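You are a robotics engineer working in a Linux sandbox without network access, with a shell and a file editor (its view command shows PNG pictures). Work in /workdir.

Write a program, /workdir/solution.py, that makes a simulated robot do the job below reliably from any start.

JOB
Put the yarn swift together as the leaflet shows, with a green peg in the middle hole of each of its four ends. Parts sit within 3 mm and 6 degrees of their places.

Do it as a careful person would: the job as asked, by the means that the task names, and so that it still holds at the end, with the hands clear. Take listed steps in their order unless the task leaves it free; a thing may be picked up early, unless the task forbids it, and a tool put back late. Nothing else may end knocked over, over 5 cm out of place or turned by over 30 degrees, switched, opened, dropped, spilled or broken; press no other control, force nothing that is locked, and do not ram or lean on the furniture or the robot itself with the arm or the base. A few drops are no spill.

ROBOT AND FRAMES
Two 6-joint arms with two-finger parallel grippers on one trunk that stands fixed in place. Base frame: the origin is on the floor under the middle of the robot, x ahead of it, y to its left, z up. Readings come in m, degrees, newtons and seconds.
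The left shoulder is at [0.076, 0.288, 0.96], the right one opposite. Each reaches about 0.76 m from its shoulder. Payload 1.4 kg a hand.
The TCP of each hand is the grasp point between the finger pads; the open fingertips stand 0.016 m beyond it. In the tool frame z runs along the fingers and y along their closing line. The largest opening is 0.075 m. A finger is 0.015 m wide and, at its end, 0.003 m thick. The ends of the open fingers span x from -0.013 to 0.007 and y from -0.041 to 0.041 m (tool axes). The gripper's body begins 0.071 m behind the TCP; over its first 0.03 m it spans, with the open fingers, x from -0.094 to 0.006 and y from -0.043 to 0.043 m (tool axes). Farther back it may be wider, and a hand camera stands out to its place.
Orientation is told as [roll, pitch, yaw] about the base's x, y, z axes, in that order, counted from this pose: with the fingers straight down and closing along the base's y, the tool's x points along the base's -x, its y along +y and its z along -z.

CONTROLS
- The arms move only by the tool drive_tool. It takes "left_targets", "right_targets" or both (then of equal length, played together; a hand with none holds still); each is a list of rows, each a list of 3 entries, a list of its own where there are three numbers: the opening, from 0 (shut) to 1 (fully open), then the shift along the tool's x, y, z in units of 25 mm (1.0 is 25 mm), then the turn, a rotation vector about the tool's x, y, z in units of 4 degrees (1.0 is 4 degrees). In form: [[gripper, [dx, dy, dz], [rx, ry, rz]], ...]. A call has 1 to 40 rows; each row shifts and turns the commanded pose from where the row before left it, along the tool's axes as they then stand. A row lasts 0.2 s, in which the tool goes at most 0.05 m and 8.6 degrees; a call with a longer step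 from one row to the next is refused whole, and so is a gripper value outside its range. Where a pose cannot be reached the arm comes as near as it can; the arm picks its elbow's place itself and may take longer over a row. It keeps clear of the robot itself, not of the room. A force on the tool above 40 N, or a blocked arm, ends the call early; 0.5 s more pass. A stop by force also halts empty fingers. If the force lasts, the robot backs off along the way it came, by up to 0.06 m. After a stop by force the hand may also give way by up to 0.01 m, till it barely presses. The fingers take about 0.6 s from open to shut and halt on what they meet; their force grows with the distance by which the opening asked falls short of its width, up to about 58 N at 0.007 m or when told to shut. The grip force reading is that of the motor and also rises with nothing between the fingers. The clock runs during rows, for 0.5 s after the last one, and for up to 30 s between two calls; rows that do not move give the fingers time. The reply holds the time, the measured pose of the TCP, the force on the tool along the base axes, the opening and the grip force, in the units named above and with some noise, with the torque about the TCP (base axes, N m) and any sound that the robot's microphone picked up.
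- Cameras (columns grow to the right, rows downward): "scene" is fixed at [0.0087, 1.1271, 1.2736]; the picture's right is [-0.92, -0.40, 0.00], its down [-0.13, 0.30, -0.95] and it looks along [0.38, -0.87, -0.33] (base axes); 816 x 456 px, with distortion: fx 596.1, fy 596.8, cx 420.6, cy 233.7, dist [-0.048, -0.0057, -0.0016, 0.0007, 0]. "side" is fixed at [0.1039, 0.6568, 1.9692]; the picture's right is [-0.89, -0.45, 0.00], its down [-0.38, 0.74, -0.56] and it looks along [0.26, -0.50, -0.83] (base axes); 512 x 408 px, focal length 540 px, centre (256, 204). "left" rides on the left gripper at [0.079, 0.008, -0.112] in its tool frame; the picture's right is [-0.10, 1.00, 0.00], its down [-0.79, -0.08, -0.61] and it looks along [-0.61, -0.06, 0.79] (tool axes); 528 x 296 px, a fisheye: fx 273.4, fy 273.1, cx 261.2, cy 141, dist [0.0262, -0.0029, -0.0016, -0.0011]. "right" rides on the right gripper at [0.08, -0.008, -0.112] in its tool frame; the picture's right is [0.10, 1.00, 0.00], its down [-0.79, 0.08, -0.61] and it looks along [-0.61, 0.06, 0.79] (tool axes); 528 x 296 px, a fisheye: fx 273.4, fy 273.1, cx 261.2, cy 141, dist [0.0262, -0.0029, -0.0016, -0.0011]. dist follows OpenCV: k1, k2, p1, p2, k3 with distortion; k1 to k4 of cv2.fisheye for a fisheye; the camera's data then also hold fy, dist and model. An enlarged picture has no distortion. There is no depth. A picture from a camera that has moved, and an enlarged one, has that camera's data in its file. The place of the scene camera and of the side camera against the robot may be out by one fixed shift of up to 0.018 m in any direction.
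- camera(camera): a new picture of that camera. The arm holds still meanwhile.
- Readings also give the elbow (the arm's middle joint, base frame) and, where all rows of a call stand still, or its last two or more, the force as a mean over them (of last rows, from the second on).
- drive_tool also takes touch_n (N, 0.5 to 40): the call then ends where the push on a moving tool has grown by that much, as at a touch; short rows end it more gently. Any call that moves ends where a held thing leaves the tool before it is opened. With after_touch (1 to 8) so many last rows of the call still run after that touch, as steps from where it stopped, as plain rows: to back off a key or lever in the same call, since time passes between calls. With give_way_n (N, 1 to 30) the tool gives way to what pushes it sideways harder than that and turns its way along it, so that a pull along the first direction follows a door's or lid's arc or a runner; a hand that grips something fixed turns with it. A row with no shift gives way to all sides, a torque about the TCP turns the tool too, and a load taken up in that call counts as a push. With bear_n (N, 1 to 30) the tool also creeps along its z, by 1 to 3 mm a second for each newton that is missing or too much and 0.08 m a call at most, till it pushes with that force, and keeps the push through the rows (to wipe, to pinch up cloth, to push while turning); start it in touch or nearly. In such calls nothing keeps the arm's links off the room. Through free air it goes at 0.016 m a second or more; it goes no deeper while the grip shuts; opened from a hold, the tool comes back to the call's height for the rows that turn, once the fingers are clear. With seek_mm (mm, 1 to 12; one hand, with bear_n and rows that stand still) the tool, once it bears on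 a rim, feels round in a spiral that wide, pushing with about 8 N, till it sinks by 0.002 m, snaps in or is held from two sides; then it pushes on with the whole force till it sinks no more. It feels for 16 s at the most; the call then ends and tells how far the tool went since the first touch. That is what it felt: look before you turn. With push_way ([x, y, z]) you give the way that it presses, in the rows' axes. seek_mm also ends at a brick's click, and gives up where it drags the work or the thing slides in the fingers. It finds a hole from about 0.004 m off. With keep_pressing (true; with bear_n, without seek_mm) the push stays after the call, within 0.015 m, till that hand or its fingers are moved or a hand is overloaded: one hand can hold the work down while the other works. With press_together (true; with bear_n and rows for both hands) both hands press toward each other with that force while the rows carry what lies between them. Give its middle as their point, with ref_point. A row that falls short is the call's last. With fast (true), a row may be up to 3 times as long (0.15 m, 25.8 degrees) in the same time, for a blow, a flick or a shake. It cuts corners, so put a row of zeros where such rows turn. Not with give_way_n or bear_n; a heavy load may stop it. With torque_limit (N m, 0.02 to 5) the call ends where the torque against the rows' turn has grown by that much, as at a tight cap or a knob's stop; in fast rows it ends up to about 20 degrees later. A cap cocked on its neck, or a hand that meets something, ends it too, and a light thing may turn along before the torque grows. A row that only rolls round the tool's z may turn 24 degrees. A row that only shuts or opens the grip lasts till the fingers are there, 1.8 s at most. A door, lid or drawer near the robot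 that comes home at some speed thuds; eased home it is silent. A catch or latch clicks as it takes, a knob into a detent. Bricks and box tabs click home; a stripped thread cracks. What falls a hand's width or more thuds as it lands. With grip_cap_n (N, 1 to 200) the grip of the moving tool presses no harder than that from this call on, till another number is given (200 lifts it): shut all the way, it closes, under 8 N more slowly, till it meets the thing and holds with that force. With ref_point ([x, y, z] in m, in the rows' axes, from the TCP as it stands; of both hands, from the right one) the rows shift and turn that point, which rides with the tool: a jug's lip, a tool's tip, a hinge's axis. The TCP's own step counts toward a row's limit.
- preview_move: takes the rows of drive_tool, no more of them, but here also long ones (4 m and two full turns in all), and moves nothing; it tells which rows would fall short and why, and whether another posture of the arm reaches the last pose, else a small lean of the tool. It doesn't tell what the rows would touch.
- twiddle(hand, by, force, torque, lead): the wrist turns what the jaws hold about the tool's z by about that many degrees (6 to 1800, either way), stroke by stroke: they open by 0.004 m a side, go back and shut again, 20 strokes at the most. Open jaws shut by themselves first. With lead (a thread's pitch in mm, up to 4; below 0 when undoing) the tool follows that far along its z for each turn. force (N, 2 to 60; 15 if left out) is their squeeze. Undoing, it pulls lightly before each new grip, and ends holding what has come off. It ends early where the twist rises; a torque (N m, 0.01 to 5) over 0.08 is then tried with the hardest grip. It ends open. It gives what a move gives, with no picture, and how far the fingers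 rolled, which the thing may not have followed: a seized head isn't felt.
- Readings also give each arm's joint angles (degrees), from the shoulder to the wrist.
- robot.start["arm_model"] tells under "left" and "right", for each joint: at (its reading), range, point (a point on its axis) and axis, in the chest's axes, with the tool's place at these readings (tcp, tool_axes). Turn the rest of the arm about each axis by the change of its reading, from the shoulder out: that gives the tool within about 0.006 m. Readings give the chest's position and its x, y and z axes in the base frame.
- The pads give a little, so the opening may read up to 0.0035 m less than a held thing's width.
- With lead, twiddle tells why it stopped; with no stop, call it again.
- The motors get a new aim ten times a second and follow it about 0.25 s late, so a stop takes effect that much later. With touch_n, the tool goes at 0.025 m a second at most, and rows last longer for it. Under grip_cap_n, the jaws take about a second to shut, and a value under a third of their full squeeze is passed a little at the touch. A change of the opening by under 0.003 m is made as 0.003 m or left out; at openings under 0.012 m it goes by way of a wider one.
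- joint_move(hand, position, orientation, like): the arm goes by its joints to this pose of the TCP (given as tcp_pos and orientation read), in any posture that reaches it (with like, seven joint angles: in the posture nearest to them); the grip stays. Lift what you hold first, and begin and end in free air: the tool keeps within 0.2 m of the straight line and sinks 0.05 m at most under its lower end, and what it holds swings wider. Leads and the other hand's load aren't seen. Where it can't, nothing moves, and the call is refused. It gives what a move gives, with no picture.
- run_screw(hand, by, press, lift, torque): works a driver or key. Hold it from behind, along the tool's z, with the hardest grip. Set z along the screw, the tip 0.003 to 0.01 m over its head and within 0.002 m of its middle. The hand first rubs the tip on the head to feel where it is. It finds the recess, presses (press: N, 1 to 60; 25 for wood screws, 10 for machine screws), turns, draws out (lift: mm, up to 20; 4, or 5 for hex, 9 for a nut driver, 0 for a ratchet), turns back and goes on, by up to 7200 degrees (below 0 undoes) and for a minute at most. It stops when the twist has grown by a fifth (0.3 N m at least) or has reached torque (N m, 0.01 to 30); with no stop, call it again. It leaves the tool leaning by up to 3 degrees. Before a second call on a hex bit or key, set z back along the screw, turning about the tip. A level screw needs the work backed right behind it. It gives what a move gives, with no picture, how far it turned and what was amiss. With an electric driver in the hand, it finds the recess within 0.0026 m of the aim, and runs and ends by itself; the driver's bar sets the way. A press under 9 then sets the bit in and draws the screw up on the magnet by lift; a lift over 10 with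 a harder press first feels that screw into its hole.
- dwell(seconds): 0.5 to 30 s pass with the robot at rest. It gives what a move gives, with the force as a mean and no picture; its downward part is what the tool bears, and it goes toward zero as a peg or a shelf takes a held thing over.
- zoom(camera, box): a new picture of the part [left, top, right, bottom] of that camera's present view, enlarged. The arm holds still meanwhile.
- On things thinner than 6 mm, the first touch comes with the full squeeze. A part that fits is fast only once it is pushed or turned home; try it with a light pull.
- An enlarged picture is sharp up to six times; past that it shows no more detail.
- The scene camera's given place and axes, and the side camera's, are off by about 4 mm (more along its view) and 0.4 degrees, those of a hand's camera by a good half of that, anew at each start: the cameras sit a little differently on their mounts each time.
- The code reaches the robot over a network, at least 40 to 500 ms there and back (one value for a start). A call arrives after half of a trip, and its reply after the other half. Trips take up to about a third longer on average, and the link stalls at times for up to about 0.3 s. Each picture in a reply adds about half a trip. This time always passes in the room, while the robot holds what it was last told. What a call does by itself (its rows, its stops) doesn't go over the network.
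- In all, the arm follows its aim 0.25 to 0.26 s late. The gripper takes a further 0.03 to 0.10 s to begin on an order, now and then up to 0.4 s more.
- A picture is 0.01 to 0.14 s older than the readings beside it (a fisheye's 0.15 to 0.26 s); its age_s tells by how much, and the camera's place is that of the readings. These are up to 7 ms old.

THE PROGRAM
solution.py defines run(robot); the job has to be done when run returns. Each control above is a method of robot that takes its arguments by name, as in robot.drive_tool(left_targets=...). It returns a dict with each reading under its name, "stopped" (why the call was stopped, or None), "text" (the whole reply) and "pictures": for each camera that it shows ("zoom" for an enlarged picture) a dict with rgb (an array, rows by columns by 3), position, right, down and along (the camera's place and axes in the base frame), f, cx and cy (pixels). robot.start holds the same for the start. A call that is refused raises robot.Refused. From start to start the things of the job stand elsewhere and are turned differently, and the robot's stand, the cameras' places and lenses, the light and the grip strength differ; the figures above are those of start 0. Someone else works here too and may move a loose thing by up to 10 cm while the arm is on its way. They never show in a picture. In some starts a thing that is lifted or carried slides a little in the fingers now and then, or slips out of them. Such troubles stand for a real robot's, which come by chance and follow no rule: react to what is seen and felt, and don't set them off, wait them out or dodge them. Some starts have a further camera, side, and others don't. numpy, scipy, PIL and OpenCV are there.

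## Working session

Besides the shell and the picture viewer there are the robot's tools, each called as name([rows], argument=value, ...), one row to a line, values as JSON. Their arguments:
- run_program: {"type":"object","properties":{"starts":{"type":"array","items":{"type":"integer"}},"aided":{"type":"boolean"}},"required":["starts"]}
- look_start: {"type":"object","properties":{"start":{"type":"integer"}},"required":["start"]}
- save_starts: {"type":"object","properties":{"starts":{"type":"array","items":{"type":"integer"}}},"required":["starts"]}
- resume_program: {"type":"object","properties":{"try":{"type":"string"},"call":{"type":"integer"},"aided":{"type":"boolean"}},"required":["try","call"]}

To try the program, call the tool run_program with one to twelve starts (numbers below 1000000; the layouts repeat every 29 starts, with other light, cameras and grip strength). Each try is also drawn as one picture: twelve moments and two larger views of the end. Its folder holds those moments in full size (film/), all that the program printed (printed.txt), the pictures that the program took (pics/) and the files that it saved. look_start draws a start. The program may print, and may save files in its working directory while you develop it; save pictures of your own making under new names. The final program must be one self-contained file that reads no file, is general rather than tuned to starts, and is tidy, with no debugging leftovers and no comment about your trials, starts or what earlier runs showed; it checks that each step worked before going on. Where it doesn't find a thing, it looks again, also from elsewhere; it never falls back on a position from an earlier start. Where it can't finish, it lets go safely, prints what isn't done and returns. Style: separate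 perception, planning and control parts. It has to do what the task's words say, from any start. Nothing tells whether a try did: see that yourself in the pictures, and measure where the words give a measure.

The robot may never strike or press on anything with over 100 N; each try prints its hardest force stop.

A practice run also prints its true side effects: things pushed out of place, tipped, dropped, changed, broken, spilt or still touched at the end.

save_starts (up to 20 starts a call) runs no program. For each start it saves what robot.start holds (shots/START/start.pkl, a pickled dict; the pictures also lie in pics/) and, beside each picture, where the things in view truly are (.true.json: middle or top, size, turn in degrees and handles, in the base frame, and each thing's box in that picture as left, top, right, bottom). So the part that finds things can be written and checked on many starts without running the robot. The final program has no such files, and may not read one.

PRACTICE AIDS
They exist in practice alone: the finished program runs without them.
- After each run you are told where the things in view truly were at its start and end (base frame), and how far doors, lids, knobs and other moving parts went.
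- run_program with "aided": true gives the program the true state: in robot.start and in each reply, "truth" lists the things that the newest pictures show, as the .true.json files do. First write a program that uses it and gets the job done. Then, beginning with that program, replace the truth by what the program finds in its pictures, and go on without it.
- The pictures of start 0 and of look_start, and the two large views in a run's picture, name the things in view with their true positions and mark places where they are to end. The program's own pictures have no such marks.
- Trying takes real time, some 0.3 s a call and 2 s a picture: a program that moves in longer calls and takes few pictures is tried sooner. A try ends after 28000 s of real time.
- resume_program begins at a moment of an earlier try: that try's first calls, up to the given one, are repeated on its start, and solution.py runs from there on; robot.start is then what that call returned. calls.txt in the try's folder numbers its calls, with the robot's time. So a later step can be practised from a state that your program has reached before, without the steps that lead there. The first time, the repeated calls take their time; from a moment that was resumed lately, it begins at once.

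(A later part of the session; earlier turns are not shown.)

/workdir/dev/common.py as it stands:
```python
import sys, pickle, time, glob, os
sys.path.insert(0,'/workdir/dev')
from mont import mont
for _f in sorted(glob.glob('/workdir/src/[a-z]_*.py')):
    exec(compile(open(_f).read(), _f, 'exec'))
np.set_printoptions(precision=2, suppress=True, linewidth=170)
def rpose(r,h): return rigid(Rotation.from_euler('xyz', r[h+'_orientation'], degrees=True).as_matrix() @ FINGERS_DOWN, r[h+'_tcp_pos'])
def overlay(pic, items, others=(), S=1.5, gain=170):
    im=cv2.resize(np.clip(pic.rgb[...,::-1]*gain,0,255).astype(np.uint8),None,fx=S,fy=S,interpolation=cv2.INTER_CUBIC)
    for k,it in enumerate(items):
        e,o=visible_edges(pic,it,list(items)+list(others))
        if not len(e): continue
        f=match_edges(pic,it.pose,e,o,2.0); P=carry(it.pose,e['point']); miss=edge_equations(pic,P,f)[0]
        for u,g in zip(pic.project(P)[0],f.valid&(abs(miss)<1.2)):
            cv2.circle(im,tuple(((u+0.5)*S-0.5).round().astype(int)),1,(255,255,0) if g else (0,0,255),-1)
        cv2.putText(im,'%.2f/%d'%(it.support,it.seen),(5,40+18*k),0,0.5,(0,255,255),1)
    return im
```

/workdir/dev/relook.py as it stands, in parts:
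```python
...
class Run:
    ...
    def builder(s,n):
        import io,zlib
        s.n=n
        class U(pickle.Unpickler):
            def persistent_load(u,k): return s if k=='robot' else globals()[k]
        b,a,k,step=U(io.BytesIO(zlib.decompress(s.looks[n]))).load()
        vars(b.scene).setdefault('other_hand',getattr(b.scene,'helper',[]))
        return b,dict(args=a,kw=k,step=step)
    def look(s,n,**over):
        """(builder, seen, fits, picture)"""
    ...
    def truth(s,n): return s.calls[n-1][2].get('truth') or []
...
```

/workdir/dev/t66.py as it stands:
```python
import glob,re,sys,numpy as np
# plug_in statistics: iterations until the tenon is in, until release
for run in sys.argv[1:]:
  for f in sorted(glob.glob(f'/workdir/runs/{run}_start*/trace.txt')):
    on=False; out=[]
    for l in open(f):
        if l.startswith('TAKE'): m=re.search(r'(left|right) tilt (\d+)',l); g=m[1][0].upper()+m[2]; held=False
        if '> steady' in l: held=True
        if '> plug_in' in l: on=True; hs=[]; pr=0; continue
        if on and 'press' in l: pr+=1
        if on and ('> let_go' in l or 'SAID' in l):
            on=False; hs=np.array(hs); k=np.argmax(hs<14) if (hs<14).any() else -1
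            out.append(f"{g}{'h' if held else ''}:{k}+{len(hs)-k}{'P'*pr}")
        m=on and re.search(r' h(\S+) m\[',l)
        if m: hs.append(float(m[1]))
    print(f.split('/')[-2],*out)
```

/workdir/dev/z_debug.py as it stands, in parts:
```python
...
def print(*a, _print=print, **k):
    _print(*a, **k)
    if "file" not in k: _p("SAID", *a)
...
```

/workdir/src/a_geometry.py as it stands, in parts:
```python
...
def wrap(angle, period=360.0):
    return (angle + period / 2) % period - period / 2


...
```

```bash
cd /workdir; cat dev/z_debug.py; cat dev/t68.py; cat dev/rat.py
```

```text
# ---- development tracing (not part of the final program)
import pickle as _pickle, time as _time, traceback as _tb, io as _io, base64 as _b64, zlib as _zl
_LOG = open("trace.txt", "w")
_REC, _LOOKS = [], {}
_STATE = dict(call=0, t=0.0, last={})
def _p(*a): print(*a, file=_LOG, flush=True)
def _f(v, n=1): return "[" + " ".join(f"{x:.{n}f}" for x in np.ravel(v)) + "]"
def _d(a, b):
    e = untwist(inverse(a) @ b); return _f(e[:3] * 1000) + _f(np.degrees(e[3:]))
class _Robot:
    def __init__(self, robot): self._r, self.start, self.Refused = robot, robot.start, robot.Refused
    def __getattr__(self, name):
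        def call(**kw):
            r = getattr(self._r, name)(**kw)
            _STATE["call"] += 1; _STATE["t"] = r.get("time_s", _STATE["t"]); _STATE["last"] = r
            keep = {k: v for k, v in r.items() if k not in ("pictures", "text", "arm_model")}
            keep["pictures"] = {c: {k: v for k, v in p.items() if k != "rgb"} for c, p in (r.get("pictures") or {}).items()}
            _REC.append((name, kw, keep))
            for line in r.get("text", "").splitlines():
                if "sound" in line or "heard" in line or "stopped" in line or "short" in line: _p("   !!", _STATE["call"], line[:200])
            return r
        return call
def _dumps(obj):
    names = {id(v): k for k, v in globals().items() if isinstance(v, Shape) or isinstance(v, type) and v.__module__ == Shape.__module__}
    class P(_pickle.Pickler):
        def persistent_id(s, o): return "robot" if isinstance(o, _Robot) else names.get(id(o))
    f = _io.BytesIO(); P(f, 4).dump(obj); return _zl.compress(f.getvalue())
def _loads(blob, robot):
    class U(_pickle.Unpickler):
        def persistent_load(s, k): return robot if k == "robot" else globals()[k]
    return U(_io.BytesIO(_zl.decompress(blob))).load()
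def _wrap(cls, name, before=None, after=None):
    inner = getattr(cls, name)
    def outer(self, *a, **k):
        if before: before(self, *a, **k)
        out = inner(self, *a, **k)
        if after: after(self, out, *a, **k)
        return out
    setattr(cls, name, outer)
_SHORT = {"one board": "B1", "other board": "B2", "base": "ba", "cross foot": "ft", "lower arm": "lo", "upper arm": "up", "disc": "di",
          "first peg": "p1", "second peg": "p2", "third peg": "p3", "fourth peg": "p4"}
_TRUE = {"base": "swift base", "cross foot": "dark cross foot", "disc": "bearing disc", "lower arm": "swift arm", "upper arm": "swift arm"}
def _off(name, item):
    c = [t["centre"][:2] for t in _STATE["last"].get("truth") or [] if t["name"].endswith(_TRUE.get(name) or ("yarn peg" if "peg" in name else "board"))]
    return min((item.place[:2] - np.array(x) for x in c), key=np.linalg.norm) * 1000 if c else None
def _mis(self, step):
    m = Misfit.of(self.scene.things[step.name], self.seat(step))
    return f"h{1000 * m.height:.1f} m{_f(1000 * (turn('z', 180 - yaw_of(self.hand.pose))[:2, :2] @ m.miss))} l{m.lean:.1f} t{m.twist:.1f}"
def _looked(self, seen, *a, **k):
    th, step = self.scene.things, _STATE.get("step")
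    if self.load and step and self.load.name != step.name: step = _STATE.get("steps", {}).get(self.load.name, step)
    s = " ".join(f"{_SHORT.get(n, n)}{min(99, th[n].support * 100):.0f}" for n in th if n in seen)
    offs = [o for o in (_off(n, th[n]) for n in seen) if o is not None]
    if offs: s += " W" + _f(np.median(offs, axis=0), 0)
    if step and step.name in seen and self.scene.swift is not None:
        if self.load or k.get("unsure"): s += " " + _mis(self, step)
        if self.load and step.name in PEGS: s += f" above{1000 * Misfit.of(th[step.name], self.level_seat(step)).height:.1f}"
        if self.load and apart(self.load.pose, inverse(self.load.plan.grip.tool))[1] > 2.5: s += " hand" + _d(inverse(self.load.plan.grip.tool), self.load.pose)
        if not self.load and not k.get("unsure") and "plan" in _STATE: s += " grasp" + _d(th[step.name].pose, self.hand.pose @ inverse(_STATE["plan"].grip.tool))
    if "lower arm" in self.scene.built and abs(self.scene.spin) > 1: s += f" spin{self.scene.spin:.1f}"
    if k.get("swift_lost"): s += " SWIFT" + _f(self.scene.swift[:2, 3], 3) + f"y{yaw_of(self.scene.swift):.0f}"
    if k.get("missing"):
        s += "\n      " + " ".join(f"{_SHORT[n]}{_f(th[n].place, 3)}y{yaw_of(th[n].pose):.0f}l{lean_of(th[n].pose):.1f}" for n in k["missing"] if n in th)
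    _p(f"  #{_STATE['call']} {self.hand.side[0]} {s}")
def _looking(self, *a, **k): _LOOKS[_STATE["call"] + 1] = _dumps((self, a, k, _STATE.get("step")))
_wrap(Workplace, "look", before=_looking, after=_looked)
def _taking(self, step, plan, *a, **k):
    _STATE["plan"], name = plan, step.name
    _STATE.setdefault("steps", {})[name] = step
    _p(f"TAKE {name} #{_STATE['call']} t={_STATE['t']} {plan.arm.side} tilt {lean_of(plan.grip.tool):.0f} x{plan.grip.tool[0,3]*1000:.0f} spins {plan.spin} {plan.seat_spin} cost {plan.cost:.0f} at {_f(self.scene.things[name].place, 3)}")
_wrap(Builder, "take", before=_taking)
def _performing(self, step):
    _STATE.update(step=step); _STATE.pop("plan", None)
    if step.name not in self.scene.built:
        _LOOKS[-_STATE["call"]] = _dumps((self, (), {}, step))
        _p(f"STEP {step.name} #{_STATE['call']} seat {_f(self.seat(step)[:3,3],3)} yaw {yaw_of(self.seat(step)):.0f} errors", *[_f(a.errors[:6]) + _f(a.errors[9:12], 0) for a in self.arms])
_wrap(Builder, "perform", before=_performing)
for _n in ("search", "search_swift", "survey", "dive", "sink", "plug_in", "let_go", "recover", "lose", "drag", "set_down", "steady", "put_back"):
    _wrap(Builder, _n, before=lambda self, *a, _n=_n, **k: _p("   >", _n, *[_f(1000 * (x[:3, 3] if x.ndim == 2 else x)) if isinstance(x, np.ndarray) else _f(1000 * x.way) + _f(lean_of(x.tool)) if isinstance(x, Drag) else f"{x.arm.side} tilt {lean_of(x.grip.tool):.0f} spin {x.spin}" if isinstance(x, Transfer) else x for x in a if not isinstance(x, Step)]))
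_wrap(Hand, "stir", after=lambda self, out, r: _p(f"    stir {1000 * r:.1f}"))
_wrap(Hand, "press", after=lambda self, out, point, force: _p(f"    press {force:.0f}"))
_wrap(Hand, "nudge", after=lambda self, out, *a, **k: _p(f"     nudge err{_f((self.pose - a[0])[:3, 3] * 1000)} lag{_f(self.lag[:3] * 1000)} F{_f(_STATE['last'][self.side + '_force'], 0)} w{self.opening*1000:.1f}"))
_wrap(Hand, "set_opening", after=lambda self, out, o: _p(f"     jaw {o*1000:.0f} -> {self.opening*1000:.1f}"))
def print(*a, _print=print, **k):
    _print(*a, **k)
    if "file" not in k: _p("SAID", *a)
_run, _RESUME = run, None
def run(robot):
    t0 = _time.time(); wrapped = _Robot(robot)
    if _RESUME:
        state = _loads(_b64.b64decode(_RESUME), wrapped)[0]
        Builder.__init__ = lambda self, robot: vars(self).update(vars(state))
        vars(state).setdefault("helper", None); vars(state.scene).setdefault("other_hand", [])
        if hasattr(state, "steps") and isinstance(state.steps[0].handles[0], str):
            by = {s.name: s for s in state.steps}
            for s in state.steps: s.handles = tuple(by[n] for n in s.handles)
    try: _run(wrapped)
    except Exception:
        _p(_tb.format_exc()); raise
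    finally:
        _p(f"END real {_time.time() - t0:.0f}s cpu {_time.process_time():.0f}s calls {_STATE['call']}")
        _pickle.dump(dict(start=robot.start, calls=_REC, looks=_LOOKS), open("rec.pkl", "wb"))
"""t68.py RUN... : what happens at each release of a peg (worker / helper)"""
from relook import *
import re
for f in sorted(sum([glob.glob(f'/workdir/runs/{a}_start*') for a in sys.argv[1:]],[])):
    try: R=Run(f)
    except Exception: continue
    def state(n):
        T=R.truth(n); b=[t for t in T if t['name'].endswith('base')]
        if not b: return None
        o=np.array(b[0]['centre'])
        arms=[t for t in T if t['name'].endswith('swift arm')]
        pegs=[t for t in T if 'yarn peg' in t['name'] and np.linalg.norm((t['centre']-o)[:2])<0.13 and 0.81<t['centre'][2]<0.84]
        return o,arms,pegs
    order={'left':1,'right':1}; out=[]
    for n,(name,kw,r) in enumerate(R.calls,1):
        if name!='drive_tool': continue
        side='left' if 'left_targets' in kw else 'right'; o=kw[side+'_targets'][0][0]
        if order[side]==0 and o>0:
            s=state(n-1); tcp=np.array(r[side+'_tcp_pos'])
            if s and s[2]:
                near=min(s[2],key=lambda t:np.linalg.norm((t['centre']-tcp)[:2]))
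                if np.linalg.norm((near['centre']-tcp)[:2])<0.04:
                    other='left' if side=='right' else 'right'
                    e=state(min(n+1,len(R.calls)))
                    dy=[abs(wrap(min(e[2],key=lambda u:np.linalg.norm(np.subtract(u['centre'],t['centre'])))['yaw']-t['yaw'])) for t in s[2]] if e and e[2] else [99]
                    out.append('#%d %s%s n%d z[%s] own%.1f t[%s] dy%d'%(n,side[0],'+' if order[other]==0 else '',len(s[2]),' '.join('%.0f'%(t['centre'][2]*1000-822) for t in s[2]),near['centre'][2]*1000-822,' '.join('%.0f'%min(a['tilt'],180-a['tilt']) for a in s[1]),max(dy)))
        order[side]=o
    print(f[-11:]); print('   '+'\n   '.join(out))
"""rat.py START from to : compact view of the swift's true state per call, beside the trace"""
from relook import *
import re
R=Run(folder_of(sys.argv[1])); tr={}
pend=[]
for line in open(R.folder+'/trace.txt'):
    m=re.match(r'  #(\d+) ',line)
    if m:
        h=re.search(r' h-?\d.*',line); tr[int(m[1])]=(' '.join(pend),h[0][:60] if h else ''); pend=[]
    elif re.match(r' +(>|stir|press|jaw)|STEP|TAKE|SAID',line): pend.append(' '.join(line.split()[:3]).replace('> ',''))
for n in range(int(sys.argv[2]),min(int(sys.argv[3]),len(R.calls))+1):
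    c=R.calls[n-1]; T=R.truth(n)
    b=[t for t in T if t['name'].endswith('base')]
    if not b: continue
    b=b[0]; o=np.array(b['centre'])
    arms=[t for t in T if t['name'].endswith('swift arm')]
    pegs=[t for t in T if 'yarn peg' in t['name'] and np.linalg.norm((t['centre']-o)[:2])<0.2]
    pegs.sort(key=lambda t:np.arctan2(*(t['centre']-o)[1::-1]))
    F=c[2].get('left_force') if 'left_targets' in c[1] else c[2].get('right_force') if 'right_targets' in c[1] else None
    print(n,c[0][0],'%6s'%(c[2].get('time_s') or ''),'b%d,%d'%tuple(np.round(o[:2]*1000)),' '.join('a%d/%d/%d'%(round(t['centre'][2]*1000)-779,t['yaw'],min(t['tilt'],180-t['tilt'])) for t in arms),
       ' '.join('p%d/%d/%d'%(round(t['centre'][2]*1000)-822,t['yaw'],t['tilt']) for t in pegs), *tr.get(n,''))
```

```bash
cd /workdir/dev; cat t73.py; time python3 t73.py; python3 t66.py 049 050 | tail -30
```

```text
"""feasibility of pressing the hub while the other hand fits each peg"""
from relook import *
def hub_grips(): return [Grip(on_fingertips(pointing(t)), 0.01, 0.018, 0.012, tuple(range(0,360,15)), ((t-25)/12)**2) for t in (10,20,28,35,42)]
def plan2(arms,takes,seat,hub,things,others):
    best,limit=None,CLASH
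    for worker,helper in itertools.permutations(arms):
        puts=[(replace(take,seat_spin=spin,cost=take.cost+cost),balls) for take in takes if take.arm is worker and take.grip.fine and take.cost<CLASH
              for cost,spin,balls in stances(worker,seat,take.grip,things,(0.0,0.06,0.12))]
        holds=[(Transfer(helper,grip,spin,spin,0.5*(cost+grip.cost)),balls) for grip in hub_grips() if puts for cost,spin,balls in stances(helper,hub,grip,others,(0.0,0.05))]
        for (put,a),(hold,b) in itertools.product(puts,holds):
            if put.cost+hold.cost<limit:
                gap=balls_gap(a,b); cost=put.cost+hold.cost+1000*max(0,0.04-gap)
                if gap>0.012 and cost<limit: best,limit=(replace(put,cost=cost),hold,gap),cost
    return best
for f in sorted(sum([glob.glob(f'/workdir/runs/{a}_start*') for a in sys.argv[1:]],[])):
    try: R=Run(f)
    except Exception: continue
    ks=[k for k in sorted(R.looks,reverse=True) if k<0 and 'peg' in R.builder(k)[1]['step'].name]
    if not ks: continue
    b,L=R.builder(ks[0]); sc=b.scene
    seats=[b.level_seat(s) for s in b.steps]; hub=sc.place_of('upper arm')@shift(z=BAR_HEIGHT/2)
    out=[]
    for k,s in enumerate(b.steps):
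        seated=[Item(SEATED_PEG,seats[j]) for j in range(4) if j!=k]
        things=sc.besides(*PEGS)+seated
        takes=ways_to_take(b.arms,sc.things[s.name],sc.besides(s.name))
        p=plan2(b.arms,takes,seats[k],hub,things,sc.besides(*PEGS,*STAND,*ARMS)+seated)
        d=seats[k][:2,3]-hub[:2,3]
        out.append('%4.0f°:'%np.degrees(np.arctan2(d[1],d[0]))+('%s%2.0f/%2.0f c%2.0f g%2.0f'%(p[0].arm.side[0],lean_of(p[0].grip.tool),lean_of(p[1].grip.tool),p[0].cost,1000*p[2]) if p else '   none       '))
    print(f[-3:],hub[:2,3],' | '.join(sorted(out)))
049_start60 L28:6+5 L35:8+5 L35:0+1 L20:5+5 L20:0+2 L20:7+6 L20:0+1
049_start65 R28:5+7 L10:7+5 L10:0+2 L10:6+38PPPPPPPPPP L10:13+5 L20:22+4 L20:0+1 R20:0+1 R20:0+1 R20:0+1 R20:0+1 R20:30+6
049_start76 R28:6+4 L42:8+5 L42:0+2 L20:9+5 L20:0+1 L20:5+4 L20:0+1
049_start87
049_start88 R20:5+5 L42:10+5 L42:0+1 L20:8+5 L20:0+1 L35:6+4 L35:0+3
049_start89 L28:6+6 L35:20+5 L35:0+2 L20:7+5 L20:0+1 L20:9+5 L20:0+1
049_start90 R28:3+5 L42:17+5 L42:0+2 L20:10+5 L20:0+1 L28:30+3 L28:-1+1
049_start91 R35:8+5 L20:14+4 L20:0+1 L42:7+5 L42:0+2 L20:4+4 L20:0+1
049_start92
049_start93 R28:8+7 L42:6+5 L42:0+2 L20:10+3 L20:0+1 L20:6+5 L20:0+1
049_start94 R28:7+5 L20:6+5 L20:0+2 L20:6+5 L20:0+1 L20:5+5 L20:0+1
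049_start95 R20:6+4 L42:4+6 L42:0+2 L20:7+4 L20:0+1 L20:7+7 L20:0+1
050_start100 R35:6+6 L20:21+5 L35:7+4 L20:7+5
050_start101 L35:7+4 L35:15+4 L20:9+5
050_start102 R20:10+5 L42:5+6 L28:5+6 L20:5+5
050_start103 R28:3+5 L10:25+5 L35:10+4 L10:6+4
050_start104 R20:5+6 L42:9+4 L20:19+6 L20:10+5
050_start65 R28:6+4 L20:6+5 L20:6+4 L20:8+4
050_start87 R20:7+5 L20:10+5 L42:7+4 L20:10+70 L20:-1+9 L20:-1+81 L20:-1+81 L20:-1+81 L20:-1+81 L20:-1+81 L20:-1+81
050_start92 R20:5+4 L42:4+6 L42:6+4 L28:14+17
050_start96 R28:5+4 L42:12+5 L20:6+5 L35:8+5
050_start97 R20:7+5 L35:5+5 L35:6+6 L20:9+4
050_start98 R35:7+4 L42:6+5 L42:12+5 L20:5+4
050_start99 R35:7+5 L42:5+5 L35:6+5 L28:7+5 R20:24+5
real	0m0.487s
user	0m0.525s
sys	0m0.076s
```

```bash
cd /workdir; sed -n 395,620p src/b_perception.py
```

```text
def spot_pegs(picture, height, count=6):
    """Poses at which a peg may stand with its shoulder at this height, best first."""
    green = likeness(picture.rgb, GREEN)

    def layer(z):
        like, seen = picture.from_above(green, height + z)
        return cv2.blur((2 * like - 1) * seen, (5, 5))

    body = np.mean([layer(z) for z in np.linspace(0.005, PEG_LENGTH - 0.005, 6)], axis=0)
    ends = np.mean([layer(z) for z in (-0.022, -0.014, PEG_LENGTH + 0.014)], axis=0)
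    return [level(MAP_X[i], MAP_Y[j], height) for i, j in peaks(0.7 * body - 0.3 * ends, 0.55, 0.04, count)]


def spot(picture, shape):
    """Guesses at where things of this shape are in the picture."""
    if shape is BOARD:
        like = np.max([likeness(picture.rgb, colour) for colour in (SLATE, WOOD, DARK, GREEN)], axis=0)
        return [Item(shape, pose, spread(100, 1, 0.3, 15))
                for pose in spot_slabs(picture, like, *BOARD_SIZE[:2], TABLE + BOARD_SIZE[2], count=3)]
    if shape is DISC:
        return [Item(shape, raised(pose, -DISC_HEIGHT / 2), spread(100, 4, 4, 0.01))
                for pose in spot_discs(picture, TABLE + 0.016)]
    if shape is SEATED_PEG:
        return [Item(shape, pose, spread(100, 1, 1, 0.01))
                for height in (SOCKET_TOP, 2 * BAR_HEIGHT + DISC_HEIGHT) for pose in spot_pegs(picture, TABLE + height)]
    if shape is PEG:
        poses = spot_slabs(picture, likeness(picture.rgb, GREEN), PEG_LENGTH, 2 * PEG_RADIUS, TABLE + 0.011)
        return [Item(shape, pose @ turn("z", yaw) @ LYING @ shift(z=-PEG_LENGTH / 2), spread((5, 100), 100, (10, 4), 0.01))
                for pose in poses for yaw in (0, 180)]
    length = 2 * shape.bounds()[1][0]
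    return [Item(shape, raised(pose, -0.005), spread(100, 8, (0.5, 2), 15))
            for pose in spot_slabs(picture, likeness(picture.rgb, shape.colour), length, BAR_WIDTH, TABLE + 0.022)]


PEGS = ("first peg", "second peg", "third peg", "fourth peg")
BOARDS = ("one board", "other board")
FEET, ARMS = ("base", "cross foot"), ("lower arm", "upper arm")
STAND = (*FEET, "disc")
SHAPES = {**dict.fromkeys(BOARDS, BOARD), "base": BASE, "cross foot": FOOT, "lower arm": LOWER_ARM,
          "upper arm": UPPER_ARM_BAR, **dict.fromkeys(PEGS, SEATED_PEG), "disc": DISC}
TWINS = {BASE: FOOT, FOOT: BASE, LOWER_ARM: UPPER_ARM_BAR, UPPER_ARM_BAR: LOWER_ARM}


class Scene:
    """Where the things were last seen."""

    def __init__(self):
        self.things = {}
        self.lost = {}      # where things were last known to be before they went missing
        self.built = {}     # the parts of the swift so far, each with its place on the base
        self.swift = None   # the base's pose, as all the parts on its pin tell it
        self.spin = 0.0     # how far the arms have turned on the pin
        self.sockets = []   # those that pegs were taken from
        self.other_hand = []    # the hand that is not at work, while it is near the swift

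    def besides(self, *names):
        return [item for name, item in self.things.items() if name not in names] + self.sockets + self.other_hand

    def boards(self):
        return [self.things[name] for name in BOARDS if name in self.things]

    def obstacles(self, *names):
        """The things but these, and the room that the seated pegs would sweep if the arms turned."""
        pegs = [self.place_of(name) for name in PEGS if name in self.built]
        sweep = [Item(PEGS_SWEEP, level(*self.swift[:2, 3], pose[2, 3])) for pose in pegs[:1]]
        return self.besides(*names) + sweep

    def place_of(self, name):
        return self.swift @ turn("z", 0.0 if name in STAND else self.spin) @ self.built[name]

    def expected(self, name):
        """The thing as remembered; set exactly level if it seems to rest as it should."""
        item = self.things[name]
        if item.held:
            return item
        if item.shape is PEG:
            return Item(PEG, item.pose, spread((2, 5), 5, (4, 2), 0.01))
        x, y, z = item.place
        on_board = nearest_gap([(x, y, TABLE + 0.003)], self.boards()) < 0
        if item.shape is BOARD:
            rest, lean = TABLE + BOARD_SIZE[2], 0.4
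        elif item.shape is DISC:
            rest, lean = TABLE + on_board * BOARD_SIZE[2] + DISC_HEIGHT / 2, 0.3
        elif item.shape.boxes:
            rest, lean = TABLE + on_board * RAIL_TOP + BAR_HEIGHT / 2, 0.1
        else:
            rest, lean = TABLE + SOCKET_TOP, 1.2
        yaw = 3 if item.shape.boxes else 0.01
        if name in self.built:
            rocks = name not in STAND and "upper arm" in self.built
            return Item(item.shape, self.place_of(name), spread(3, 0.4, max(lean, 1.0 * rocks), yaw))
        if lean_of(item.pose) < 2.5 and z < rest + 0.004 + 0.01 * item.remoteness:
            return Item(item.shape, level(x, y, rest, yaw_of(item.pose)), spread(5, 0.4, lean, yaw))
        return Item(item.shape, item.pose, spread(5, 3, (1, 2) if item.shape.boxes else 3, yaw))

    def update(self, items, unsure=()):
        """Remembers the items; hidden parts of the swift follow those that were seen."""
        self.things.update(items)
        on_pin = {name: items[name] for name in self.built if name in items and name not in (*PEGS, *unsure)}
        if not on_pin:
            return

        def turned(names):
            turns = [wrap(yaw_of(on_pin[name].pose) - yaw_of(self.place_of(name)), 180)
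                     for name in names if name in on_pin]
            return np.mean(turns) if turns else 0.0

        weights = [item.pose[:2, :2] @ np.linalg.inv(item.doubt)[:2, :2] @ item.pose[:2, :2].T
                   for item in on_pin.values()]
        centre = np.linalg.solve(sum(weights), sum(w @ item.place[:2] for w, item in zip(weights, on_pin.values())))
        self.swift = level(*centre, self.swift[2, 3], yaw_of(self.swift) + turned(FEET))
        self.spin += turned(ARMS)
        self.arrange(set(self.built) - set(items))

    def settle(self, name):
        self.things[name] = replace(self.things[name], pose=self.expected(name).pose)

    def reorient(self, name, spin):
        """Turns a part's frame about its axis, by an angle that leaves the part looking the same."""
        self.things[name] = replace(self.things[name], pose=self.things[name].pose @ turn("z", spin))
        if name in self.built:
            self.built[name] = self.built[name] @ turn("z", spin)

    def arrange(self, names):
        for name in names:
            self.things[name] = replace(self.things[name], pose=self.place_of(name))


class Reckoning:
    """A Kalman filter over both arms' errors and the things' places (x, y and yaw).

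    A thing seen from two postures shows how the arm errs, and that in turn corrects the places
    of all the things that this arm has seen.
    """
    ARM_DOUBT = np.array([0.5, 0.8, 0.8, 4, 2, 4, 2.5, 2.5, 2.5, 25, 25, 25, 1, 1, 2, 0.3, 0.2, 0.2])
    TIP_DOUBT = 0.004       # the readings are much truer in position than in orientation
    PLANAR = [0, 1, 5]
    UNKNOWN, RESTLESS = spread(100, 0, 0, 30)[PLANAR], spread(0.7, 0, 0, 0.3)[PLANAR]

    def __init__(self, arms, scene):
        self.arms, self.scene = arms, scene
        self.joints = {arm.side: np.zeros(6) for arm in arms}
        blocks = {arm.side: self._arm_doubt(arm) for arm in arms}
        blocks.update(dict.fromkeys(SHAPES, np.diag(self.UNKNOWN**2)))
        self.covariance = block_diag(*blocks.values())
        ends = np.cumsum([len(block) for block in blocks.values()])
        self.slots = {name: np.arange(end - len(blocks[name]), end) for name, end in zip(blocks, ends)}

    def _arm_doubt(self, arm):
        doubt = np.diag(self.ARM_DOUBT**2)
        slope = arm.sensitivity(shift(*ARM_ROOT[arm.side] + (0.38, 0, -0.1)) @ pointing(10))[:3]
        gain = doubt @ slope.T @ np.linalg.inv(slope @ doubt @ slope.T + self.TIP_DOUBT**2 * np.eye(3))
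        return doubt - gain @ slope @ doubt

    def _fade(self, slots, kept, sizes):
        self.covariance[slots] *= kept
        self.covariance[:, slots] *= kept
        self.covariance[slots, slots] += np.square(sizes)

    def forget(self, name):
        self._fade(self.slots[name], 0.0, self.UNKNOWN)

    def expect(self, arm, read):
        """The tool's likely true pose at a new reading, and the covariance of that."""
        joints, slots = joints_of(arm.side, read)[0], self.slots[arm.side]
        kept = 0.98 * np.exp(-np.linalg.norm(joints - self.joints[arm.side]) / 60)
        sway = self.ARM_DOUBT[arm.SWAY] * (1 + (arm.joint_errors(read)[2] / 12)**2)
        self._fade(slots[arm.SWAY], kept, sway * np.sqrt(1 - kept**2))
        arm.errors[arm.SWAY] *= kept
        self.joints[arm.side] = joints
        slope = arm.sensitivity(read)
        doubt = slope @ self.covariance[np.ix_(slots, slots)] @ slope.T
        return arm.true_pose(read), doubt + np.diag(spread(0.1, 0.1, 0.01, 0.01)**2)

    def learn(self, arm, read, tool, items, guesses):
        """Takes in items as a picture with the tool at this pose shows them, and as they were expected."""
        guesses = dict(guesses)
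        for name, item in sorted(items.items(), key=lambda pair: pair[1].remoteness):
            built = name in self.scene.built
            if item.held or item.shape is PEG or built and name in PEGS:
                continue
            mark = "base" if built else name
            self._fade(self.slots[mark], 1.0, self.RESTLESS)
            for moved in (False, True):
                if moved:
                    self.forget(mark)
                seen = item.moved(arm.true_pose(read) @ inverse(tool))
                change = self._update(*self._surprise(arm, read, mark, seen, guesses[name], built and name in ARMS))
                if change is not None:
                    self._apply(change, guesses)
                    break

    def _surprise(self, arm, read, mark, seen, guess, spins):
        """How the thing as seen differs from the guess: the difference, its slope and its noise."""
        axes = block_diag(seen.pose[:3, :3], seen.pose[:3, :3])
        loose = guess.spread.copy()
        loose[self.PLANAR] = 0.0005, 0.0005, 0.003 if seen.shape.boxes and not spins else 1.0
        lever = np.eye(6)
        lever[:3, 3:] = np.cross(np.eye(3), seen.place - arm.true_pose(read)[:3, 3]).T
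        slope = np.zeros((6, len(self.covariance)))
        slope[:, self.slots[arm.side]] = -lever @ arm.sensitivity(read)
        slope[self.PLANAR, self.slots[mark]] = 1.0
        return (sway_between(guess.pose, seen.pose) + axes @ seen.leaning, slope,
                axes @ (seen.doubt + np.diag(loose**2)) @ axes.T)

    def _update(self, surprise, slope, noise):
        """The change that explains the surprise, or None if that is beyond belief."""
        weight = np.linalg.inv(slope @ self.covariance @ slope.T + noise)
        if surprise @ weight @ surprise > 25:
            return None
        gain = self.covariance @ slope.T @ weight
        self.covariance -= gain @ slope @ self.covariance
        self.covariance = (self.covariance + self.covariance.T) / 2
        return gain @ surprise

    def _apply(self, change, guesses):
        def motion(mark, pivot):
            x, y, yaw = change[self.slots[mark]]
            return swayed(pivot, (x, y, 0, 0, 0, yaw))

        scene = self.scene
        for arm in self.arms:
            arm.errors += change[self.slots[arm.side]]
        swift = motion("base", scene.swift[:3, 3]) if scene.built else None
```

```bash
cd /workdir/dev; time python3 t73.py 050; tail -12 ../runs/050_start96/trace.txt; grep -n "^STEP\|^TAKE" ../runs/050_start96/trace.txt | cut -c1-150
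```

```text
100 [0.45 0.01]    0°:   none        |   90°:   none        |  -90°:r20/42 c27 g23 | -180°:   none       
101 [0.44 0.05]   45°:l42/42 c34 g29 |  -45°:r42/42 c30 g29 |  135°:l42/42 c48 g30 | -135°:r35/42 c27 g28
102 [ 0.4  -0.01]   16°:   none        |  -74°:r20/42 c26 g23 |  106°:l42/42 c59 g30 | -164°:r35/42 c31 g17
103 [0.36 0.02]    0°:r28/42 c32 g23 |   90°:l42/42 c39 g30 |  -90°:r10/42 c26 g24 | -180°:l35/42 c49 g17
104 [0.42 0.05]   45°:l42/42 c49 g29 |  -45°:r20/42 c28 g23 |  135°:l35/42 c31 g28 | -135°:r35/42 c27 g28
t65 [ 0.34 -0.  ]   60°:l35/42 c38 g28 |  -30°:r20/42 c27 g23 |  150°:l42/42 c44 g31 | -120°:r35/42 c30 g28
t87 [ 0.45 -0.09]    0°:r28/42 c48 g13 |   90°:   none        |  -90°:r20/42 c27 g23 | -180°:   none       
t92 [ 0.43 -0.06]   15°:   none        |  -75°:r20/42 c26 g23 |  105°:   none        | -165°:r35/42 c35 g17
t96 [0.42 0.01]   15°:   none        |  -75°:r20/42 c26 g23 |  105°:   none        | -165°:r35/42 c34 g17
t97 [ 0.35 -0.07]   -8°:r20/42 c29 g23 |   82°:   none        |  -98°:r10/42 c26 g25 |  172°:   none       
t98 [ 0.5  -0.03]   15°:   none        |  -75°:r20/42 c27 g23 |  105°:   none        | -165°:   none       
t99 [0.44 0.04]   10°:   none        |  -80°:r20/42 c27 g23 |  100°:   none        | -170°:   none       
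     nudge err[0.3 0.2 0.4] lag[0.2 0.0 0.3] F[-2 1 0] w14.8
  #398 r ba95 p294 lo95 up99 W[-3 -4] h0.5 m[0.0 -0.1] l0.2 t0.0 above1.2
   > let_go
     jaw 40 -> 39.6
  #401 l ba95 p186 p399 ft99 lo97 up98 W[-3 -3] h-1.0 m[0.8 -0.3] l0.9 t0.0 above-1.4 spin-1.0
   > let_go
     jaw 40 -> 39.6
  #405 r ba94 p198 p292 p399 p499 ft75 lo97 up99 W[-3 -3] h1.9 m[-0.8 -0.1] l0.7 t0.0
  #408 r ba96 p199 p299 p399 p499 ft69 lo97 up99 W[-3 -4] h0.8 m[-0.4 -0.1] l0.2 t0.0
  #410 r ba94 p199 p299 p399 p499 ft75 lo95 up96 W[-3 -4] h-0.5 m[-0.0 -0.1] l0.2 t0.0
SAID The yarn swift is together.
END real 1092s cpu 89s calls 411
9:STEP base #12 seat [0.420 0.000 0.749] yaw 105 errors [0.1 -0.1 -0.0 0.5 -0.4 -2.7][2 -3 -1] [-0.1 -0.1 -0.1 -2.7 1.9 -1.5][-12 -4 -1]
10:TAKE base #12 t=29.9 left tilt 15 x-48 spins 0 180 cost 1 at [0.407 -0.048 0.749]
28:STEP cross foot #31 seat [0.420 0.005 0.749] yaw 15 errors [-0.0 0.2 0.7 -0.4 -0.4 -2.8][1 -2 3] [-0.1 -0.1 -0.1 -2.8 1.8 -1.6][-11 -5 -1]
29:TAKE cross foot #31 t=56.2 left tilt 25 x-48 spins 0 0 cost 3 at [0.454 0.299 0.763]
80:STEP disc #81 seat [0.422 0.007 0.764] yaw -75 errors [-0.0 0.0 0.3 0.3 -0.4 -2.6][1 -1 1] [-0.1 -0.2 -0.1 -2.8 1.8 -1.7][-11 -5 -1]
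81:TAKE disc #81 t=108.9 right tilt 28 x-8 spins 45 135 cost 80 at [0.618 -0.127 0.748]
97:TAKE disc #97 t=154.1 right tilt 28 x-8 spins 15 135 cost 37 at [0.623 -0.102 0.751]
151:STEP lower arm #152 seat [0.424 0.006 0.779] yaw -75 errors [0.1 0.0 0.2 0.3 -0.3 -2.6][0 -2 1] [-0.3 0.1 -0.1 -2.7 2.0 -1.0][-11 -4 1]
152:TAKE lower arm #152 t=219.8 left tilt 15 x-48 spins 0 0 cost 1 at [0.448 0.382 0.763]
177:STEP upper arm #178 seat [0.423 0.006 0.779] yaw 15 errors [0.2 -0.0 0.3 0.2 -0.4 -2.6][0 -2 1] [-0.3 0.1 -0.1 -2.7 2.0 -1.0][-11 -4 2]
178:TAKE upper arm #178 t=255.2 left tilt 15 x-48 spins 0 0 cost 3 at [0.445 0.462 0.763]
204:STEP fourth peg #204 seat [0.396 0.107 0.788] yaw -75 errors [0.2 0.0 0.3 0.2 -0.5 -2.7][0 -2 1] [-0.4 0.1 -0.1 -2.7 2.0 -1.0][-11 -4 2]
205:TAKE fourth peg #204 t=290.8 right tilt 28 x0 spins 15 120 cost 3 at [0.477 -0.213 0.764]
237:STEP first peg #238 seat [0.524 0.032 0.788] yaw 15 errors [0.1 0.0 0.3 0.2 -0.5 -2.7][-0 -1 0] [-0.4 0.2 -0.7 -2.1 2.1 -1.1][-12 -5 -1]
238:TAKE first peg #238 t=351.9 right tilt 35 x0 spins 45 15 cost 11 at [0.374 -0.217 0.764]
248:TAKE fourth peg #248 t=368.7 left tilt 42 x0 spins 30 30 cost 4 at [0.396 0.106 0.788]
300:STEP third peg #301 seat [0.449 -0.095 0.788] yaw -76 errors [0.1 -0.0 0.3 0.2 -0.5 -2.8][0 -1 1] [-0.4 0.1 -0.7 -2.1 2.1 -1.0][-12 -5 -1]
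301:TAKE third peg #301 t=432.4 right tilt 20 x0 spins 0 105 cost 0 at [0.477 -0.314 0.764]
311:TAKE fourth peg #311 t=448.1 left tilt 20 x0 spins 45 45 cost 0 at [0.397 0.107 0.788]
350:STEP second peg #351 seat [0.321 -0.020 0.788] yaw 14 errors [0.1 -0.0 0.3 0.2 -0.5 -2.7][-0 -2 1] [-0.5 0.1 -0.7 -2.0 2.1 -0.9][-12 -5 -1]
351:TAKE second peg #351 t=500.5 right tilt 20 x0 spins 0 30 cost 3 at [0.377 -0.316 0.764]
361:TAKE first peg #361 t=515.2 left tilt 35 x0 spins 270 270 cost 2 at [0.525 0.031 0.788]
real	0m26.434s
user	0m26.491s
sys	0m0.099s
```

```bash
cd /workdir/dev; cat relook.py | head -60; cat > t75.py <<'E'
"""t75.py RUN... : at each release of a peg without a helper holding: estimates against truth"""
from relook import *
for f in sorted(sum([glob.glob(f'/workdir/runs/{a}_start*') for a in sys.argv[1:]],[])):
    try: R=Run(f)
    except Exception: continue
    def state(n):
        T=R.truth(n); b=[t for t in T if t['name'].endswith('base')]
        if not b: return None
        o=np.array(b[0]['centre'])
        return o,[t for t in T if 'yarn peg' in t['name'] and np.linalg.norm((t['centre']-o)[:2])<0.13 and 0.81<t['centre'][2]<0.84]
    def after(n):   # scene after look n
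        k=min([k for k in R.looks if k>n],default=None)
        return k and R.builder(k)[0]
    order={'left':1,'right':1}; shut={}
    for n,(name,kw,r) in enumerate(R.calls,1):
        if name!='drive_tool': continue
        side='left' if 'left_targets' in kw else 'right'; o=kw[side+'_targets'][0][0]
        if order[side]>0 and o==0: shut[side]=n
        other='left' if side=='right' else 'right'
        if order[side]==0 and o>0 and order[other]>0 and n-1 in R.looks:
            s=state(n-1); tcp=np.array(r[side+'_tcp_pos'])
            if s and s[1]:
                near=min(s[1],key=lambda t:np.linalg.norm((t['centre']-tcp)[:2]))
                if np.linalg.norm((near['centre']-tcp)[:2])<0.04:
                    e=state(min(n+1,len(R.calls)))
                    dy=[abs(wrap(min(e[1],key=lambda u:np.linalg.norm(np.subtract(u['centre'],t['centre'])))['yaw']-t['yaw'])) for t in s[1]] if e and e[1] else [99]
                    def run(k):
                        b,L=R.builder(k); b.hand.picture=None
                        return R.look(k)
                    print(f[-11:],n,side,shut[side],[round(t['centre'][2]*1000-822,1) for t in s[1]],round(near['centre'][2]*1000-822,1),max(dy))
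        order[side]=o
E
python3 t75.py 050 | head -50
```

```text
"""relook.py RUN call[:fit] ... : repeats these looks with the present source from the recorded state; overlays them"""
from common import *
def folder_of(a): return a if os.path.isdir(a) else sorted(glob.glob(f'/workdir/runs/*_start{a}'))[-1]
class Run:
    def __init__(s,folder):
        s.folder=folder; D=pickle.load(open(folder+'/rec.pkl','rb')); s.start,s.calls,s.looks=D['start'],D['calls'],D['looks']
        files=sorted(glob.glob(folder+'/pics/*_zoom.png'),key=lambda f:int(os.path.basename(f).split('_')[0]))
        s.files=dict(zip([n+1 for n,c in enumerate(s.calls) if c[0]=='zoom'][::-1],files[::-1]))
    def zoom(s,**k):
        r=dict(s.calls[s.n-1][2]); r['pictures']={'zoom':dict(r['pictures']['zoom'],rgb=cv2.imread(s.files[s.n])[...,::-1])}; return r
    def builder(s,n):
        import io,zlib
        s.n=n
        class U(pickle.Unpickler):
            def persistent_load(u,k): return s if k=='robot' else globals()[k]
        b,a,k,step=U(io.BytesIO(zlib.decompress(s.looks[n]))).load()
        vars(b.scene).setdefault('other_hand',getattr(b.scene,'helper',[]))
        return b,dict(args=a,kw=k,step=step)
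    def look(s,n,**over):
        """(builder, seen, fits, picture)"""
        b,L=s.builder(n); G=fit.__globals__; inner=G['fit']; fits=[]; pics=[]
        def spy(picture,items,others=()):
            r=inner(picture,items,others); fits.append((picture,items,others,r)); return r
        G['fit']=spy; take=b.hand.picture; b.hand.picture=lambda *a:(pics.append(take(*a)),pics[0])[1]
        try: seen=b.look(*L['args'],**{**L['kw'],**over})
        finally: G['fit']=inner
        return b,seen,fits,pics[0].moved(b.hand.pose@inverse(pics[0].tool))
    def truth(s,n): return s.calls[n-1][2].get('truth') or []
if __name__=='__main__':
    ims=[]; R=None
    for a in sys.argv[1:]:
        if a.startswith('s') or a.startswith('runs'): R=Run(folder_of(a[1:] if a[0]=='s' else a)); continue
        n=int(a.split(':')[0]); b,seen,fits,q=R.look(n)
        print(n,sorted(seen),len(fits),' | '.join(' '.join('%.2f/%d'%(i.support,i.seen) for i in f[3][1]) for f in fits[-6:]))
        if ':' in a:
            p,items,others,(q,res)=fits[int(a.split(':')[1])]; im=overlay(q,res,others,S=1)
        else: im=overlay(q,[b.scene.things[k] for k in seen],[v for k,v in b.scene.things.items() if k not in seen and v.shape is not BOARD],S=1)
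        cv2.putText(im,a,(5,18),0,0.6,(0,255,0),2); ims.append(im)
    mont(ims,'/workdir/dev/m1.png',min(3,len(ims)))
50_start100 181 right 152 [0.0] 0.0 0.0
50_start100 262 left 203 [-1.0, 0.0] -1.0 1.0
50_start100 312 left 283 [0.0, 0.0, 0.0] 0.0 0.0
50_start100 366 left 335 [0.0, 0.0, 0.0, 0.0] 0.0 0.0
50_start101 221 left 194 [2.0] 2.0 0.0
50_start101 286 left 242 [0.0, 0.0] 0.0 0.0
50_start101 344 left 309 [0.0, 1.0, 0.0] 0.0 78.0
50_start102 246 right 211 [0.0] 0.0 0.0
50_start102 297 left 266 [0.0, 0.0] 0.0 0.0
50_start102 349 left 318 [0.0, 0.0, 0.0] 0.0 0.0
50_start102 401 left 372 [1.0, 0.0, 0.0, 0.0] 1.0 0.0
50_start103 229 right 208 [1.0] 1.0 0.0
50_start103 316 left 249 [0.0, -1.0] -1.0 0.0
50_start103 372 left 337 [0.0, 0.0, 1.0] 0.0 0.0
50_start103 420 left 393 [0.0, 1.0, 0.0, 0.0] 0.0 97.0
50_start104 198 right 171 [0.0] 0.0 0.0
50_start104 251 left 218 [0.0, 0.0] 0.0 0.0
50_start104 329 left 272 [0.0, 0.0, 0.0] 0.0 0.0
50_start104 387 left 350 [0.0, 0.0, 0.0, 0.0] 0.0 0.0
050_start65 182 right 157 [1.0] 1.0 0.0
050_start65 233 left 204 [0.0, 0.0] 0.0 0.0
050_start65 281 left 254 [0.0, 0.0, 0.0] 0.0 0.0
050_start65 333 left 302 [0.0, 0.0, 0.0, 0.0] 0.0 0.0
050_start87 223 right 194 [1.0] 1.0 0.0
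050_start87 282 left 243 [0.0, 1.0] 1.0 0.0
050_start87 336 left 307 [0.0, 0.0] 0.0 0.0
050_start92 258 right 235 [2.0] 2.0 0.0
050_start92 307 left 280 [0.0, 0.0] 0.0 0.0
050_start92 355 left 328 [0.0, 1.0, -1.0] -1.0 106.0
050_start92 470 right 366 [1.0] 1.0 0.0
050_start96 236 right 213 [2.0] 2.0 0.0
050_start96 298 left 256 [0.0, -1.0] -1.0 0.0
050_start96 348 left 319 [0.0, 0.0, 0.0] 0.0 0.0
050_start96 402 left 369 [0.0, 1.0, 0.0, 0.0] 0.0 0.0
050_start97 192 right 163 [1.0] 1.0 0.0
050_start97 239 left 212 [0.0, -1.0] -1.0 1.0
050_start97 292 left 262 [0.0, 0.0, 0.0] 0.0 0.0
050_start97 346 left 313 [0.0, 0.0, 0.0, 0.0] 0.0 1.0
050_start98 272 right 245 [2.0] 2.0 0.0
050_start98 321 left 292 [0.0, 0.0] 0.0 0.0
050_start98 387 left 346 [0.0, 4.0, 0.0] 4.0 0.0
050_start98 435 left 408 [0.0, 0.0, 0.0, 0.0] 0.0 0.0
050_start99 176 right 147 [0.0] 0.0 0.0
050_start99 231 left 202 [0.0, 1.0] 1.0 0.0
050_start99 281 left 252 [-1.0, 0.0, 1.0] -1.0 122.0
050_start99 365 right 298 [0.0, 0.0, 0.0] 0.0 0.0
050_start99 458 right 405 [0.0, 0.0, 0.0, 0.0] 0.0 0.0
```

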